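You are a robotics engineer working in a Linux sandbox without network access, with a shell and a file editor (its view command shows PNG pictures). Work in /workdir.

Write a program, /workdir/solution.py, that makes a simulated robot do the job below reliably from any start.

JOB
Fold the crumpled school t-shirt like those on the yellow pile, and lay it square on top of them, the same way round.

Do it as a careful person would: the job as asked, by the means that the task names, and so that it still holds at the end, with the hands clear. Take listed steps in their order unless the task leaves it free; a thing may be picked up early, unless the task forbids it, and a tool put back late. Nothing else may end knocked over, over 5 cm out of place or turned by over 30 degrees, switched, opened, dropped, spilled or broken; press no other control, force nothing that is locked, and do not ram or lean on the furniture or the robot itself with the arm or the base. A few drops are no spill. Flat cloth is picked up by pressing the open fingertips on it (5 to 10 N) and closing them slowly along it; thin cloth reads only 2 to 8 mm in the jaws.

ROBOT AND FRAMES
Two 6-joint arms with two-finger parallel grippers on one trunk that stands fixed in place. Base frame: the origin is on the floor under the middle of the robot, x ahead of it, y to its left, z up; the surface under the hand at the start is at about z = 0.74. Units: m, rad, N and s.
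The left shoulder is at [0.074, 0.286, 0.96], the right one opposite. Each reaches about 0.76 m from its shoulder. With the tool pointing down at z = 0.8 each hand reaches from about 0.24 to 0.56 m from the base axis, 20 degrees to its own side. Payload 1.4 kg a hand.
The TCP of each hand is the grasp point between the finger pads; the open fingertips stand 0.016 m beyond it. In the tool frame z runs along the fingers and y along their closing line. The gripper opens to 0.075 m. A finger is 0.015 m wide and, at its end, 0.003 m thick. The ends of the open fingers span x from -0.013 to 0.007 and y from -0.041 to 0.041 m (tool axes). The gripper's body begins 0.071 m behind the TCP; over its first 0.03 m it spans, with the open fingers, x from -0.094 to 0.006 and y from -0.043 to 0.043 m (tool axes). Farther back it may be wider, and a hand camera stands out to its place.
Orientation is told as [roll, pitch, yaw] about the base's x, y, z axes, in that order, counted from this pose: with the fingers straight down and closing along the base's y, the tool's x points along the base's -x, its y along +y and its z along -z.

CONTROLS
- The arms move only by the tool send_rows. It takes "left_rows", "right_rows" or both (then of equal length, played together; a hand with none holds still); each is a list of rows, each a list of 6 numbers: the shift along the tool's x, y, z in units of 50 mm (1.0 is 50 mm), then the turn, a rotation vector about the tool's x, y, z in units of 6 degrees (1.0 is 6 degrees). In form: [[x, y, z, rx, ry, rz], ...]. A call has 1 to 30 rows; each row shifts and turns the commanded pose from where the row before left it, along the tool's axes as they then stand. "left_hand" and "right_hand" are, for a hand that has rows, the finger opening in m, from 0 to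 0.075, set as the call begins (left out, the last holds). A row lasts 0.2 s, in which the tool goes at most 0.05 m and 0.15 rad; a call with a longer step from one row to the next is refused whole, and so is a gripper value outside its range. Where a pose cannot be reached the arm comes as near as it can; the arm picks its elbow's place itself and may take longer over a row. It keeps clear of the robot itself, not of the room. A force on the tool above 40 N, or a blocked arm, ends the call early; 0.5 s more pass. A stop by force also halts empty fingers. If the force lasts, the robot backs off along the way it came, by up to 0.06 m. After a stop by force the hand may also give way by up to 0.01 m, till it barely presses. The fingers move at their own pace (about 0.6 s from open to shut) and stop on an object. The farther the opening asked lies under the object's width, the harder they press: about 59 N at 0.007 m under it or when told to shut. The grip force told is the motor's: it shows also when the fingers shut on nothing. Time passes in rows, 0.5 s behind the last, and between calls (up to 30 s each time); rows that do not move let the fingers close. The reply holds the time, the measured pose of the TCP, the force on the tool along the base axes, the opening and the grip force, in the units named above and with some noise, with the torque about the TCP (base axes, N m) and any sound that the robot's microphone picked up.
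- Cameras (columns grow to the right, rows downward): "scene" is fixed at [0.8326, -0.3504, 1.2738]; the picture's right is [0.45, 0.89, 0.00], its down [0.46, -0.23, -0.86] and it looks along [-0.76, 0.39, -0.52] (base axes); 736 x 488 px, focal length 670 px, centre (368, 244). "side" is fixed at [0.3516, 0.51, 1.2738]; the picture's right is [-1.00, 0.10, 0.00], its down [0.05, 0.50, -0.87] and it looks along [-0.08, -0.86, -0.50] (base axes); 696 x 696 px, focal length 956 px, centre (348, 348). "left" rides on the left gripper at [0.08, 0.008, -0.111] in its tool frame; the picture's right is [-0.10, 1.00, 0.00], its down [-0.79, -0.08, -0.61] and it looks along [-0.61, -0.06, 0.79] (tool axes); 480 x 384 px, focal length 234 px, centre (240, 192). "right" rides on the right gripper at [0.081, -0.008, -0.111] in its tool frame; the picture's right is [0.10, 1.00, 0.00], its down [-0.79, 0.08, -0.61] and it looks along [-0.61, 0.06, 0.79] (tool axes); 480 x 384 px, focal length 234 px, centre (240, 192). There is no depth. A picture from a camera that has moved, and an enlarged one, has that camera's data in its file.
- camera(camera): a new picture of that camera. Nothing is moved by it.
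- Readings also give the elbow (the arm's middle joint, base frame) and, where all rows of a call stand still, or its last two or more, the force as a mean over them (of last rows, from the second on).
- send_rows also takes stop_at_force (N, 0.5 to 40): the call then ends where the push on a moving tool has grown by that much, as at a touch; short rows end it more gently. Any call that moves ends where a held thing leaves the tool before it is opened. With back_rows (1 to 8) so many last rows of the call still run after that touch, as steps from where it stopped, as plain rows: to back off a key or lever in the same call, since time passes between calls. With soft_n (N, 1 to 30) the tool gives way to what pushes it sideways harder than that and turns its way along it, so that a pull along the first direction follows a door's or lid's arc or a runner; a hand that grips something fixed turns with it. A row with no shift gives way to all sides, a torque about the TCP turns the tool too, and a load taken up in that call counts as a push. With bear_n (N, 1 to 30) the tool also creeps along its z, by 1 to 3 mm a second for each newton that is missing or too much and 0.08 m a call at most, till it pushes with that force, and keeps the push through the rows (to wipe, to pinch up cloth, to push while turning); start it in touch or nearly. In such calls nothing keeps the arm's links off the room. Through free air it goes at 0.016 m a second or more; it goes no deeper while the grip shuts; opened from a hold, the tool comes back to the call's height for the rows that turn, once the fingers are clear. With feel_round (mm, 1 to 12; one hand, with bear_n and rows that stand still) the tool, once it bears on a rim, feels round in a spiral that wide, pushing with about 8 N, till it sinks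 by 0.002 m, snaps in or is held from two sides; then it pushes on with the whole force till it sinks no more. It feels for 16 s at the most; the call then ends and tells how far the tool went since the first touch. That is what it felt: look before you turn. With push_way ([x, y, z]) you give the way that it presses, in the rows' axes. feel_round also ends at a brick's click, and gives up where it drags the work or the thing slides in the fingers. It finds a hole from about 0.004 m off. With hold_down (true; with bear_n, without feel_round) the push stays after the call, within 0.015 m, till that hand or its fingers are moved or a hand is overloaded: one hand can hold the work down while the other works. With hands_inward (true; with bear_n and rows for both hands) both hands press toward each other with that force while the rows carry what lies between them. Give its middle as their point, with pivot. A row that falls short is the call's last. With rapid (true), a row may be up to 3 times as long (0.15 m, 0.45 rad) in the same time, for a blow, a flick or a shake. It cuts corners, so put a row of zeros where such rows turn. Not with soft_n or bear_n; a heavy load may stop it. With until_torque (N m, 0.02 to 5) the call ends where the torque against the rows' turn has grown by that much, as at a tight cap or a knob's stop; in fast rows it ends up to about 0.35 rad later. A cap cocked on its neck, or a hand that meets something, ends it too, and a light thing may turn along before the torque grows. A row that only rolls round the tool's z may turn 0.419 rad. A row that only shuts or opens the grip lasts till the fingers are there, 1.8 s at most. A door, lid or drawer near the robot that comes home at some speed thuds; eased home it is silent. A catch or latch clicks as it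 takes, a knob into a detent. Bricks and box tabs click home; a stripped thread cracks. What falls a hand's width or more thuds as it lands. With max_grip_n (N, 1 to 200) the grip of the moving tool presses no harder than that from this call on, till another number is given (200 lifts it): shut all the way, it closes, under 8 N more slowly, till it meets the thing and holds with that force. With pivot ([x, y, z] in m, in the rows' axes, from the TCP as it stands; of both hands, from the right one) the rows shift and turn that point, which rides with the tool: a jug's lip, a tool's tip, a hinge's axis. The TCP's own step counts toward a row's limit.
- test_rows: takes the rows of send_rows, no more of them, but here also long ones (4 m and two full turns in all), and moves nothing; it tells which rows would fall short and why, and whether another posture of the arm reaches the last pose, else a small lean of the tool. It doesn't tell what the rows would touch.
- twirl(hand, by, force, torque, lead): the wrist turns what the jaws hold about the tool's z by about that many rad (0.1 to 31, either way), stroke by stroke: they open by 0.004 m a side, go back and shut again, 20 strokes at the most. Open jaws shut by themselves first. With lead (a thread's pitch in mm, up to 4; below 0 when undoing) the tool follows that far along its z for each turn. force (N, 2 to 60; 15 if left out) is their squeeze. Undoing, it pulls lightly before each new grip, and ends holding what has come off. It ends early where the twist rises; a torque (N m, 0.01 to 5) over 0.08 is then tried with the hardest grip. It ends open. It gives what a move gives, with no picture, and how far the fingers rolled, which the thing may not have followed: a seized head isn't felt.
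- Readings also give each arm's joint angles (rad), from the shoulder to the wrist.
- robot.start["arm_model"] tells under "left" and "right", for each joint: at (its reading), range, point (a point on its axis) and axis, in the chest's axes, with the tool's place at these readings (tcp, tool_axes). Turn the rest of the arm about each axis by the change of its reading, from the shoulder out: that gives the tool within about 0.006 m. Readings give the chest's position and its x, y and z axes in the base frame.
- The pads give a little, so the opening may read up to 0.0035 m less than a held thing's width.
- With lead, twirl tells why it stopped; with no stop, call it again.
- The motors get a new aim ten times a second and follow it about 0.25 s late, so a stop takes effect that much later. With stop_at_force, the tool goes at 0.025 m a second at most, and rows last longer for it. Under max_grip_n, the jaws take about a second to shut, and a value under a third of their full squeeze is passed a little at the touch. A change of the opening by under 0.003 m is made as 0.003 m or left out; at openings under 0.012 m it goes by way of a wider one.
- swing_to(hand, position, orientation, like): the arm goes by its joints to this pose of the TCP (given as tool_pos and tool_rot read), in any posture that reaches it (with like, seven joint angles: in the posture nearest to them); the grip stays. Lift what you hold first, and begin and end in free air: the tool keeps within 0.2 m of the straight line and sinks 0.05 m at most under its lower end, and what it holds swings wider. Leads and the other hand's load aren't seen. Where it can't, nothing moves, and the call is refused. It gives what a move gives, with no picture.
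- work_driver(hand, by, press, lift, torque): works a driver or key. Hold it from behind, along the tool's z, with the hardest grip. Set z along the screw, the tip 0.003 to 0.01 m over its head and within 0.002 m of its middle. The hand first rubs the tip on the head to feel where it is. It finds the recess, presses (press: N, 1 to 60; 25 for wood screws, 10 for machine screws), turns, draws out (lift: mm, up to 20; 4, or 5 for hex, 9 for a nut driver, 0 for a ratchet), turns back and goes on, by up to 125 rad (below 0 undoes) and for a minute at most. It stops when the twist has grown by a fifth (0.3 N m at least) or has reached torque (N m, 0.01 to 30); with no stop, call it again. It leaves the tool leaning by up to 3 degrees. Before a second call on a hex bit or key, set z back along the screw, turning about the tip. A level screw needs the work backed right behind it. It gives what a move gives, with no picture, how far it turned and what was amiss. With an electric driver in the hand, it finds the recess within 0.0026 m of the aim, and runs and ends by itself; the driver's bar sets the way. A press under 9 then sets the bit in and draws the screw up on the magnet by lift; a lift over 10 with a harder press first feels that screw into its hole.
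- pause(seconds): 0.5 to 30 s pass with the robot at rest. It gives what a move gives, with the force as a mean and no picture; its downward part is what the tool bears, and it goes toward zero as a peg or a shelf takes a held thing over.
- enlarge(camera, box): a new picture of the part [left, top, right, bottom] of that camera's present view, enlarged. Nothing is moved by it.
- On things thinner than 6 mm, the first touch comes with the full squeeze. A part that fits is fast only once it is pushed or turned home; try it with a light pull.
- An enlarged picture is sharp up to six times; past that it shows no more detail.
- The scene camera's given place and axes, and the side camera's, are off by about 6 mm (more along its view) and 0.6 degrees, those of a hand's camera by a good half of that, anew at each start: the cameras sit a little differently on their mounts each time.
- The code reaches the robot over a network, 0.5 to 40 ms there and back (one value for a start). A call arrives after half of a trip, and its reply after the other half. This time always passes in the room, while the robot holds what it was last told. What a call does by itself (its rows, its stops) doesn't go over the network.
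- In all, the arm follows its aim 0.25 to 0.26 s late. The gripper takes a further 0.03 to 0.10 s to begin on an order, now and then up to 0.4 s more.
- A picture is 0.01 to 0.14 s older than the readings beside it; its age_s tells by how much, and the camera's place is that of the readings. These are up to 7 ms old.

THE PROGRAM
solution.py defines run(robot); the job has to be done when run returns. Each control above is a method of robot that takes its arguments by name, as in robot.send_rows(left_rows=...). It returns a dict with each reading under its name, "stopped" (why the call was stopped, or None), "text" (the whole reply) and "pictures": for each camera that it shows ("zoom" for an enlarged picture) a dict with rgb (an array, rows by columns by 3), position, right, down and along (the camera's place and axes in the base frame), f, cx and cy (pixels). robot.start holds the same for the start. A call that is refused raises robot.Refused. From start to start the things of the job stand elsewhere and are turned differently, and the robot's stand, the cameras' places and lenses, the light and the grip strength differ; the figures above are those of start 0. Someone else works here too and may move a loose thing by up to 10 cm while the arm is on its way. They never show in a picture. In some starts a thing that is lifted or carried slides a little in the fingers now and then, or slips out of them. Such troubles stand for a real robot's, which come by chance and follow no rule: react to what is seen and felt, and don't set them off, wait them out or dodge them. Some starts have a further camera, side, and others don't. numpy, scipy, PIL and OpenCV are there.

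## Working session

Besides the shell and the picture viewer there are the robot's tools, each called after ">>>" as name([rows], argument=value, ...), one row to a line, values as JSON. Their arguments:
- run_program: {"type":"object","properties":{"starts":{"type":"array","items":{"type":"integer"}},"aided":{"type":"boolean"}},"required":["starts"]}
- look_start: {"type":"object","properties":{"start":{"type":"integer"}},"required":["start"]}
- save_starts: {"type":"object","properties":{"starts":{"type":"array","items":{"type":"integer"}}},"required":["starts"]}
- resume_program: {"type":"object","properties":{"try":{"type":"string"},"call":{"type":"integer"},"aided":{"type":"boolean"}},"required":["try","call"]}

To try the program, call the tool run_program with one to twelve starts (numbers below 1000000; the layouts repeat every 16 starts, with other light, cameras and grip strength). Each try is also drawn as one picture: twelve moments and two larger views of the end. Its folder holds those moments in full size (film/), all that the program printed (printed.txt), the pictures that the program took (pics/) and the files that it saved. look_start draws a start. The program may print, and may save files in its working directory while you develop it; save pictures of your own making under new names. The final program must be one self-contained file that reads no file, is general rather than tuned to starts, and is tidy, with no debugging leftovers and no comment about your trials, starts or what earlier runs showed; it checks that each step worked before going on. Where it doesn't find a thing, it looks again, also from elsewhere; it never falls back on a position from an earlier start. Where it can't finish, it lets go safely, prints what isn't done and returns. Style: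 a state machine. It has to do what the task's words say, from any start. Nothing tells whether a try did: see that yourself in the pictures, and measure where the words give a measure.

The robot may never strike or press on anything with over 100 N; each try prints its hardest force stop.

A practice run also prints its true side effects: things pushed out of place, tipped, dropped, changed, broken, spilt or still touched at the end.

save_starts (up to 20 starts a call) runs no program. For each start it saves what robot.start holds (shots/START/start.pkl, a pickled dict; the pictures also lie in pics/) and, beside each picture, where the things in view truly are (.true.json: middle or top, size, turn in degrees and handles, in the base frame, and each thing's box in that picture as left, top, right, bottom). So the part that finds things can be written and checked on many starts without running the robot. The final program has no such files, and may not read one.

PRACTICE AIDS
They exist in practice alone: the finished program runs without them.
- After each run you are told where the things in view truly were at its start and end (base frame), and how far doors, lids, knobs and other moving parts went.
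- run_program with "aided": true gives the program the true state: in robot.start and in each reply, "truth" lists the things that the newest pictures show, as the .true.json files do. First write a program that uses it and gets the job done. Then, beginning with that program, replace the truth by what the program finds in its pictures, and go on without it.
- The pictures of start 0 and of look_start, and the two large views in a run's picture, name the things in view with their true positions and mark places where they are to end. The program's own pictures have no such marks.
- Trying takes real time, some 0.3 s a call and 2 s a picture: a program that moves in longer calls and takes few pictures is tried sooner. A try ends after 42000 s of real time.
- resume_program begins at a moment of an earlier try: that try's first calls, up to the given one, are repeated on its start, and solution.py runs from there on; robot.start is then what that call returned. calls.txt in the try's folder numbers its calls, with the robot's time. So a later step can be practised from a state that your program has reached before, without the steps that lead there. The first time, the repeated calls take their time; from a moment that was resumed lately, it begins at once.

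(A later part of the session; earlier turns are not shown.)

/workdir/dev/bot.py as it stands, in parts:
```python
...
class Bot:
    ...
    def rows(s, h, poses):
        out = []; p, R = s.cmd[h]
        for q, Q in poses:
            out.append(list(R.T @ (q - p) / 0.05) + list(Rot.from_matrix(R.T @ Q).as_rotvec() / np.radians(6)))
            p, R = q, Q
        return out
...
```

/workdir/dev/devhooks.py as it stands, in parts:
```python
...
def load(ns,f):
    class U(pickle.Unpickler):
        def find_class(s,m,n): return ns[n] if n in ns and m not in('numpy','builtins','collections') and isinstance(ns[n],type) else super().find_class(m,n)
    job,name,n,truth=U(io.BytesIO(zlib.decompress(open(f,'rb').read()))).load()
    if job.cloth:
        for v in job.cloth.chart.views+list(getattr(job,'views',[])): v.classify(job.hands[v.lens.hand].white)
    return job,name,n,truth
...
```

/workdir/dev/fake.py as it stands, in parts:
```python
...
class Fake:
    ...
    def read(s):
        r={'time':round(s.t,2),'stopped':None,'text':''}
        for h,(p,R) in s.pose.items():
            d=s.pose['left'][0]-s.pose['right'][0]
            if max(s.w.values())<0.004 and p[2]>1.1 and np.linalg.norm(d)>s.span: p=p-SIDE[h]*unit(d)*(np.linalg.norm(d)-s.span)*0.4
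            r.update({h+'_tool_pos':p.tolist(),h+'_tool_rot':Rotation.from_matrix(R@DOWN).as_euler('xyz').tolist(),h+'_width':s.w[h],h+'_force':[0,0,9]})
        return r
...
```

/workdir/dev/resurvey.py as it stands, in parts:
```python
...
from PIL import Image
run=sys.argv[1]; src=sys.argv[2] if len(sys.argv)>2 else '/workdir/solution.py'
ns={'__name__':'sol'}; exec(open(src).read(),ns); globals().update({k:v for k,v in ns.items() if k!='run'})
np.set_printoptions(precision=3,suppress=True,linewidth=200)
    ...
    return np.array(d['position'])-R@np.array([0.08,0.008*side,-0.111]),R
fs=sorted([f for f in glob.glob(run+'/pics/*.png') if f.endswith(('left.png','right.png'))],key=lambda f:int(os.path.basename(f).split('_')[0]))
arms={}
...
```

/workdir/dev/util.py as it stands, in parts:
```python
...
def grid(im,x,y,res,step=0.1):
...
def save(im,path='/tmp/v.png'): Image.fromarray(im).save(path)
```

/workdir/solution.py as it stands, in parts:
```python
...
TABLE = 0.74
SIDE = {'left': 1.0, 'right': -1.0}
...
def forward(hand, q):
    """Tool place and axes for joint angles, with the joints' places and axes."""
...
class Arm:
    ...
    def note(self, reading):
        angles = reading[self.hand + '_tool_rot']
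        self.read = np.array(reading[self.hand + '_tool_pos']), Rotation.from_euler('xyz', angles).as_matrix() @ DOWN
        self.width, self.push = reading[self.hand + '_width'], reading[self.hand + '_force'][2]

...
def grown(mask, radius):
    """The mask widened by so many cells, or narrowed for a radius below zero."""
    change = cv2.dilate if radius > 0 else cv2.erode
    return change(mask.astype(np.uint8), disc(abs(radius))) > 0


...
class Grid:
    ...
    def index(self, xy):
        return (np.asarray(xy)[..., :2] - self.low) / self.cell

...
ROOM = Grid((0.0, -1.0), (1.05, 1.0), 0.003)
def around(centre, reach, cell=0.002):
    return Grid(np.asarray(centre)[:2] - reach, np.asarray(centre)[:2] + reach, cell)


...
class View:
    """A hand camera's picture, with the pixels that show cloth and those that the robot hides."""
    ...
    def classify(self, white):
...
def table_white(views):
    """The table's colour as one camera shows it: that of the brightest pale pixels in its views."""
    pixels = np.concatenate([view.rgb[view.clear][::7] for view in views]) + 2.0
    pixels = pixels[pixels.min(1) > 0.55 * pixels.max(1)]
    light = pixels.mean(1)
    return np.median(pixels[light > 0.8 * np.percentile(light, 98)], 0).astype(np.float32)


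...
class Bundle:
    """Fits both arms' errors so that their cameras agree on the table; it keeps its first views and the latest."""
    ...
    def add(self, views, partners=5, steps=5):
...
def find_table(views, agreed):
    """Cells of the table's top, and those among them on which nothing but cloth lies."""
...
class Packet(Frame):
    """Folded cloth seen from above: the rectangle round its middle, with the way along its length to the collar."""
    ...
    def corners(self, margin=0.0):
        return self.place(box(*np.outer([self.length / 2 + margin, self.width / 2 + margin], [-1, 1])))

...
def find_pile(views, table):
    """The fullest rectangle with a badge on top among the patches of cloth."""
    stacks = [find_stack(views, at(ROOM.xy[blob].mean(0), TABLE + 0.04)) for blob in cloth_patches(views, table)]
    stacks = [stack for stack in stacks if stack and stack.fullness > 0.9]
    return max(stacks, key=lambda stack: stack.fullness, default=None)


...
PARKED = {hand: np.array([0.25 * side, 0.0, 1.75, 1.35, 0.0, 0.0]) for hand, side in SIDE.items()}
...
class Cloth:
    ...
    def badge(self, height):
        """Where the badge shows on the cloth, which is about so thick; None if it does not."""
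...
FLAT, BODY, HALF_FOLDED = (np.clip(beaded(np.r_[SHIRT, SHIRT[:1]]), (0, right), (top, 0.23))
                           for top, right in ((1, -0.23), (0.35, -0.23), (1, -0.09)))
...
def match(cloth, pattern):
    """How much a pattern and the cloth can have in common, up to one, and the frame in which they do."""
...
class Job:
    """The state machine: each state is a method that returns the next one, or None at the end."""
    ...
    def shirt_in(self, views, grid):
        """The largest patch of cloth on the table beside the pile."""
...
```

View /tmp/v.png

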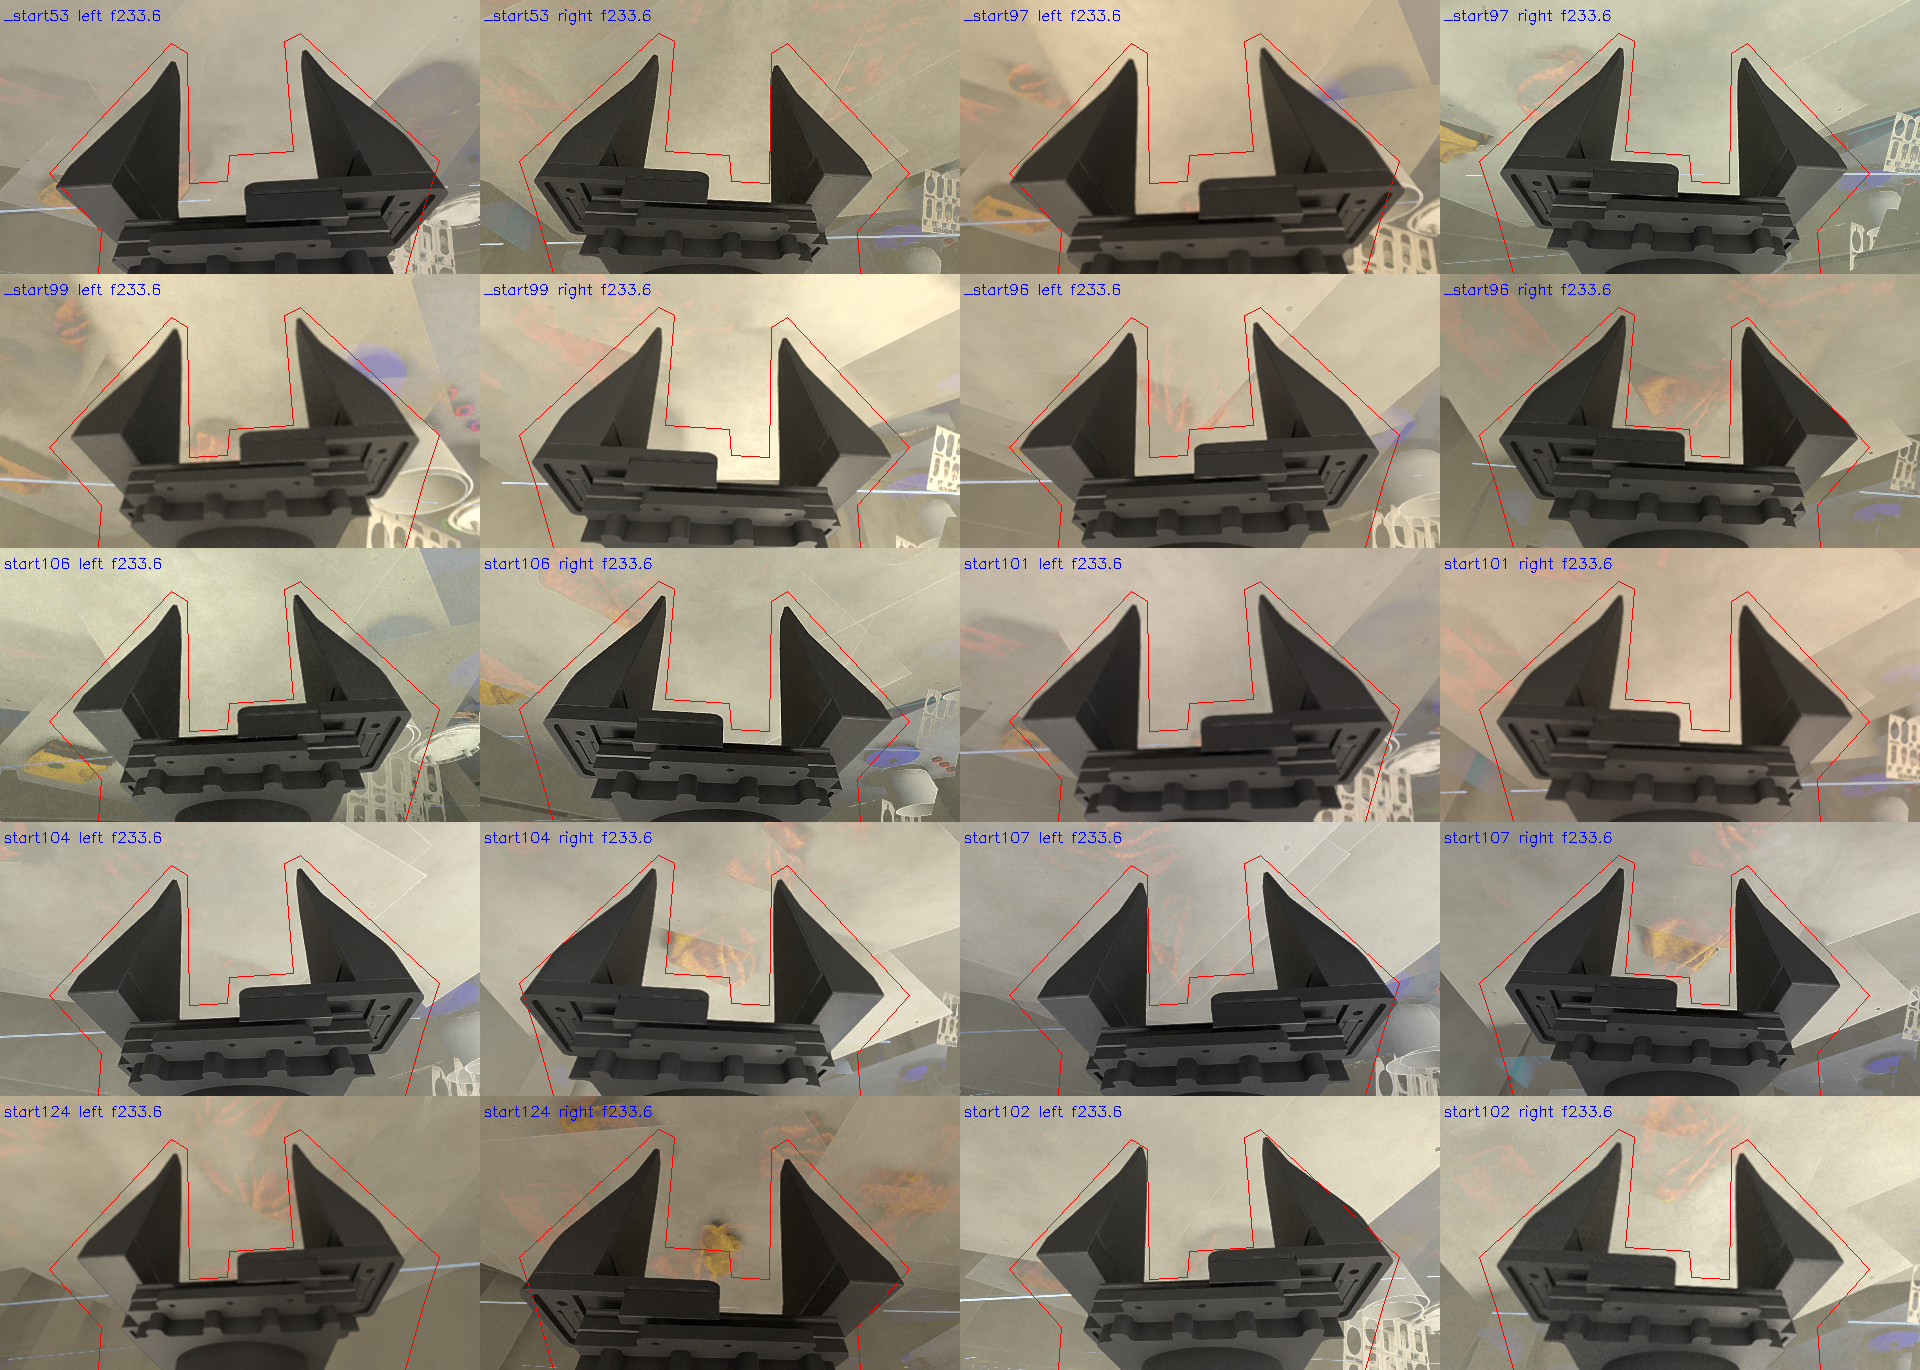

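```bash
cd /workdir && cat dev/tops.py; cat runs/037_start99/printed.txt; awk '{print $1,$2,$4}' runs/037_start99/calls.txt | awk 'NR%25==0' | tr '\n' ';'
```

```text
"""tops.py RUN START [first last] : hand pictures of an unaided try, grouped and projected on the table"""
import sys,glob,os,json
import numpy as np, cv2
from PIL import Image, ImageDraw
run,s=sys.argv[1:3]; lo,hi=(int(sys.argv[3]),int(sys.argv[4])) if len(sys.argv)>3 else (1,9999)
d=f'/workdir/runs/{run}_start{s}'
calls=[l.split() for l in open(d+'/calls.txt')]
cams=[(int(c[0]),float(c[1])) for c in calls if c[-1]=='camera']
fs=[f for f in sorted(glob.glob(d+'/pics/*.png'),key=lambda f:int(os.path.basename(f).split('_')[0])) if not os.path.basename(f).startswith('000')]
assert len(fs)==len(cams),(len(fs),len(cams))
groups=[]
for f,(n,t) in zip(fs,cams):
    if groups and n-groups[-1][-1][1]<=3: groups[-1].append((f,n,t))
    else: groups.append([(f,n,t)])
Y0,Y1=(float(sys.argv[5]),float(sys.argv[6])) if len(sys.argv)>5 else (-0.6,0.5)
c=0.004; X,Y=np.meshgrid(np.arange(0.95,0.1,-c),np.arange(Y1,Y0,-c),indexing='ij'); P=np.stack([X,Y,0*X+0.745],-1); tiles=[]
for g in groups:
    if not lo<=g[0][1]<=hi: continue
    best=np.zeros(X.shape); out=np.zeros(X.shape+(3,),'u1')
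    for f,n,t in g:
        j=json.load(open(f[:-4]+'.json')); im=np.asarray(Image.open(f).convert('RGB')); D=P-j['position']; z=D@j['along']
        u,v=j['cx']+j['f']*(D@j['right'])/np.maximum(z,1e-3),j['cy']+j['f']*(D@j['down'])/np.maximum(z,1e-3)
        w=cv2.remap(im,u.astype('f4'),v.astype('f4'),cv2.INTER_LINEAR)
        q=(z>0.05)*(u>0)*(u<479)*(v>0)*(v<383)*(-D[...,2]/np.linalg.norm(D,axis=-1))*np.where(w.max(-1)<75,0.1,1)
        out[q>best]=w[q>best]; best=np.maximum(best,q)
    t=Image.fromarray(out); ImageDraw.Draw(t).text((3,3),f'{g[0][1]}-{g[-1][1]} {g[0][2]:.0f}s',fill=(255,0,0)); tiles.append(t)
w,h=tiles[0].size; C=1930//w; out=Image.new('RGB',(w*C,h*((len(tiles)+C-1)//C)))
for i,im in enumerate(tiles): out.paste(im,(w*(i%C),h*(i//C)))
out.save('/tmp/v.png'); print(len(tiles),out.size)
setback: the fingers shut on nothing
the folds are not neat
setback: the shirt slipped from the fingers
setback: a move was stopped: stopped in row 3 (left hand): the force on the tool passed its limit at 51 N (the readings are from after the stop); the commanded pose is now the measured one
not done: the shirt is not folded
25 25.2 camera;50 73.7 send_rows;75 114.5 send_rows;100 163.3 send_rows;125 197.6 send_rows;150 248.1 send_rows;175 293.2 send_rows;200 342.0 send_rows;225 395.9 send_rows;250 440.8 send_rows;275 488.2 camera;300 542.9 send_rows;325 588.1 send_rows;350 639.9 send_rows;375 688.4 send_rows;400 735.5 camera;425 791.5 send_rows;450 825.5 camera;475 869.8 send_rows;500 912.4 send_rows;525 958.2 send_rows;550 1006.9 send_rows;575 1057.1 send_rows;600 1106.6 camera;625 1160.1 send_rows;650 1201.7 camera;675 1251.3 send_rows;
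```

```bash
cd /workdir && python dev/tops.py 037 99 1 9999 -0.6 0.45
```

```text
51 (1841, 1704)
```

View /tmp/v.png

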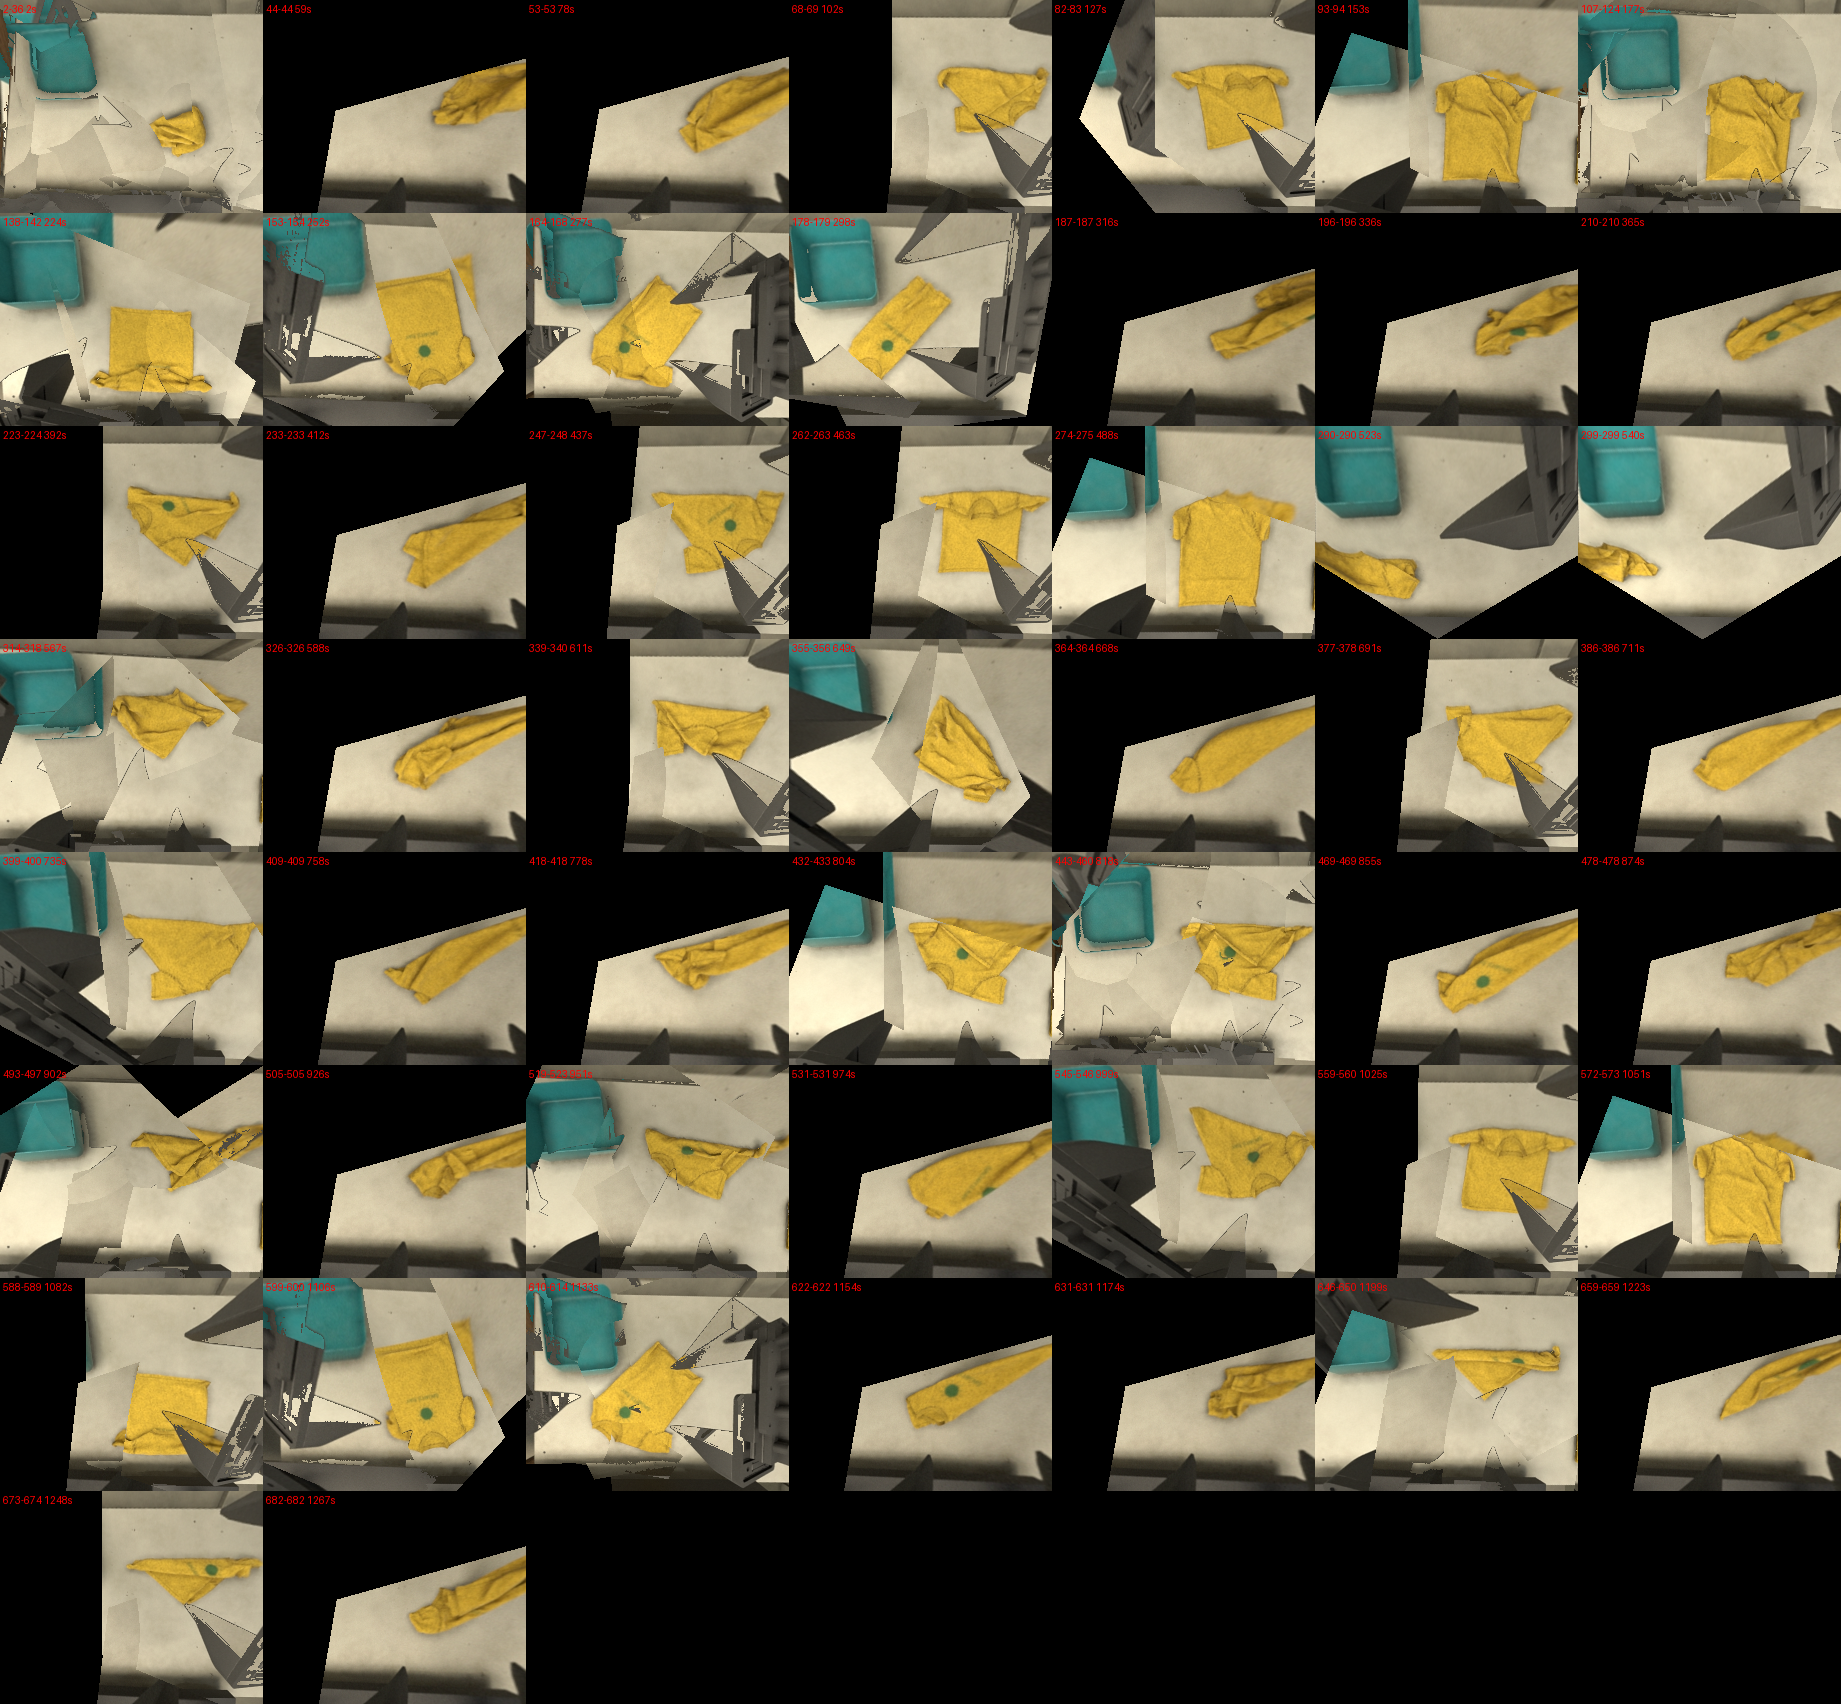

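```bash
cd /workdir && cat > dev/relook.py <<'E'
"""relook.py RUNDIR call [call...]: redo the perception of the picture groups that begin at these calls"""
import sys,glob,json,os,numpy as np
from PIL import Image
run=sys.argv[1]; want=[int(a) for a in sys.argv[2:]]; src=os.environ.get('SRC','/workdir/solution.py')
ns={'__name__':'sol'}; exec(open(src).read(),ns); globals().update({k:v for k,v in ns.items() if k!='run'})
np.set_printoptions(precision=3,suppress=True,linewidth=200)
def pic(f):
    d=json.load(open(f[:-4]+'.json')); d['rgb']=np.asarray(Image.open(f).convert('RGB')); return d
def readpose(hand,d):
    side=SIDE[hand]; A=np.array([[-0.1*side,0.995,0],[-0.785,-0.079*side,-0.615],[-0.612,-0.061*side,0.789]])
    C=np.array([d[k] for k in('right','down','along')]); R=Rotation.from_matrix(C.T@A).as_matrix()
    return np.array(d['position'])-R@np.array([0.08,0.008*side,-0.111]),R
calls=[l.split() for l in open(run+'/calls.txt')]; cams=[int(c[0]) for c in calls if c[-1]=='camera']
fs=[f for f in sorted(glob.glob(run+'/pics/*.png'),key=lambda f:int(os.path.basename(f).split('_')[0])) if not os.path.basename(f).startswith('000')]
rounds=[]
for f,n in zip(fs,cams):
    if rounds and n-rounds[-1][-1][1]==1: rounds[-1].append((f,n))
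    else: rounds.append([(f,n)])
class R0: start={h+k:v for h in SIDE for k,v in (('_tool_pos',[.3,.3*SIDE[h],1]),('_tool_rot',[0,0,0]),('_width',.075),('_force',[0,0,0]))}
job=Job(R0()); arms=job.hands.arms
def take(r):
    P={('left' if f.endswith('left.png') else 'right'):pic(f) for f,n in r}
    for h in SIDE: arms[h].read=readpose(h,P[h]) if h in P else forward(h,PARKED[h])[:2]
    vs=[View(h,P[h],arms) for h in P]
    for v in vs:
        if arms[v.lens.hand].white is not None: v.classify(arms[v.lens.hand].white)
    return vs
views=sum((take(r) for r in rounds[:7]),[])
for h,arm in arms.items():
    own=[v for v in views if v.lens.hand==h]; arm.white=table_white(own)
    for v in own: v.classify(arm.white)
bundle=Bundle(arms,views); job.table,bare=find_table(views,bundle.agreed); job.pile=find_pile(views,job.table)
for i in range(7,25,3):
    more=sum((take(r) for r in rounds[i:i+3]),[]); bundle.add(more); p=find_pile(more,job.table)
    if p: job.pile=p; break
print('pile',job.pile.origin,round(job.pile.length,3),round(job.pile.width,3)); rows=[]
for w in want:
    i=[k for k,r in enumerate(rounds) if r[0][1]==w][0]
    for r in rounds[max(i-5,7):i]: bundle.add(take(r))
    vs=take(rounds[i])
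    while i+1<len(rounds) and rounds[i+1][0][1]-rounds[i][-1][1]<=3: i+=1; vs+=take(rounds[i])
    bundle.add(vs); c=job.shirt_in(vs,ROOM); c=job.shirt_in(vs,around(c.centre,.42)); b=c.badge(.012)
    print(w,len(vs),'area',round(c.area,4),'badge',b,'half',[round(match(c,HALF_FOLDED*(1,s))[0],3) for s in(1,-1)],'flat',round(match(c,FLAT)[0],3),'body',round(match(c,BODY)[0],3))
    ch=c.chart; im=np.clip(ch.colour*215,0,255).astype('u1'); im[c.mask&~grown(c.mask,-1)]=(255,0,0)
    if b is not None:
        p=Packet(c.grid,c.mask,b,TABLE+.02); print('   packet',np.array([p.length,p.width,p.fullness,p.overhang]),p.badge)
        im=np.ascontiguousarray(im); cv2.polylines(im,[np.round(c.grid.index(p.corners())[:,::-1]).astype('i4')],True,(0,0,255),1)
    T=[Image.fromarray(im[::-1,::-1]).crop((50,50,370,370)).resize((384,384))]
    for v in vs[:4]:
        a=v.rgb.copy(); a[v.cloth&~grown(v.cloth,-1)]=(255,0,0); a[v.clear&~grown(v.clear,-1)]=(0,0,255); T.append(Image.fromarray(a).resize((384,307)))
    rows.append(T)
out=Image.new('RGB',(1920,384*len(rows)))
for j,T in enumerate(rows):
    for i,t in enumerate(T): out.paste(t,(384*i,384*j))
out.save('/tmp/v.png')
E
python dev/relook.py runs/037_start99 164 178 610 274
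```

```text
pile [ 0.299 -0.715] 0.206 0.179
164 4 area 0.1134 badge [0.399 0.046 0.744] half [np.float64(0.916), np.float64(0.838)] flat 0.792 body 0.737
   packet [0.415 0.316 0.864 0.032] [ 0.076 -0.056]
178 2 area 0.0738 badge [0.395 0.044 0.755] half [np.float64(0.679), np.float64(0.68)] flat 0.521 body 0.554
   packet [0.418 0.18  0.985 0.013] [0.078 0.022]
610 4 area 0.1149 badge [0.399 0.043 0.743] half [np.float64(0.91), np.float64(0.843)] flat 0.805 body 0.74
   packet [0.41  0.32  0.875 0.036] [ 0.075 -0.053]
274 2 area 0.1336 badge None half [np.float64(0.79), np.float64(0.796)] flat 0.905 body 0.84
```

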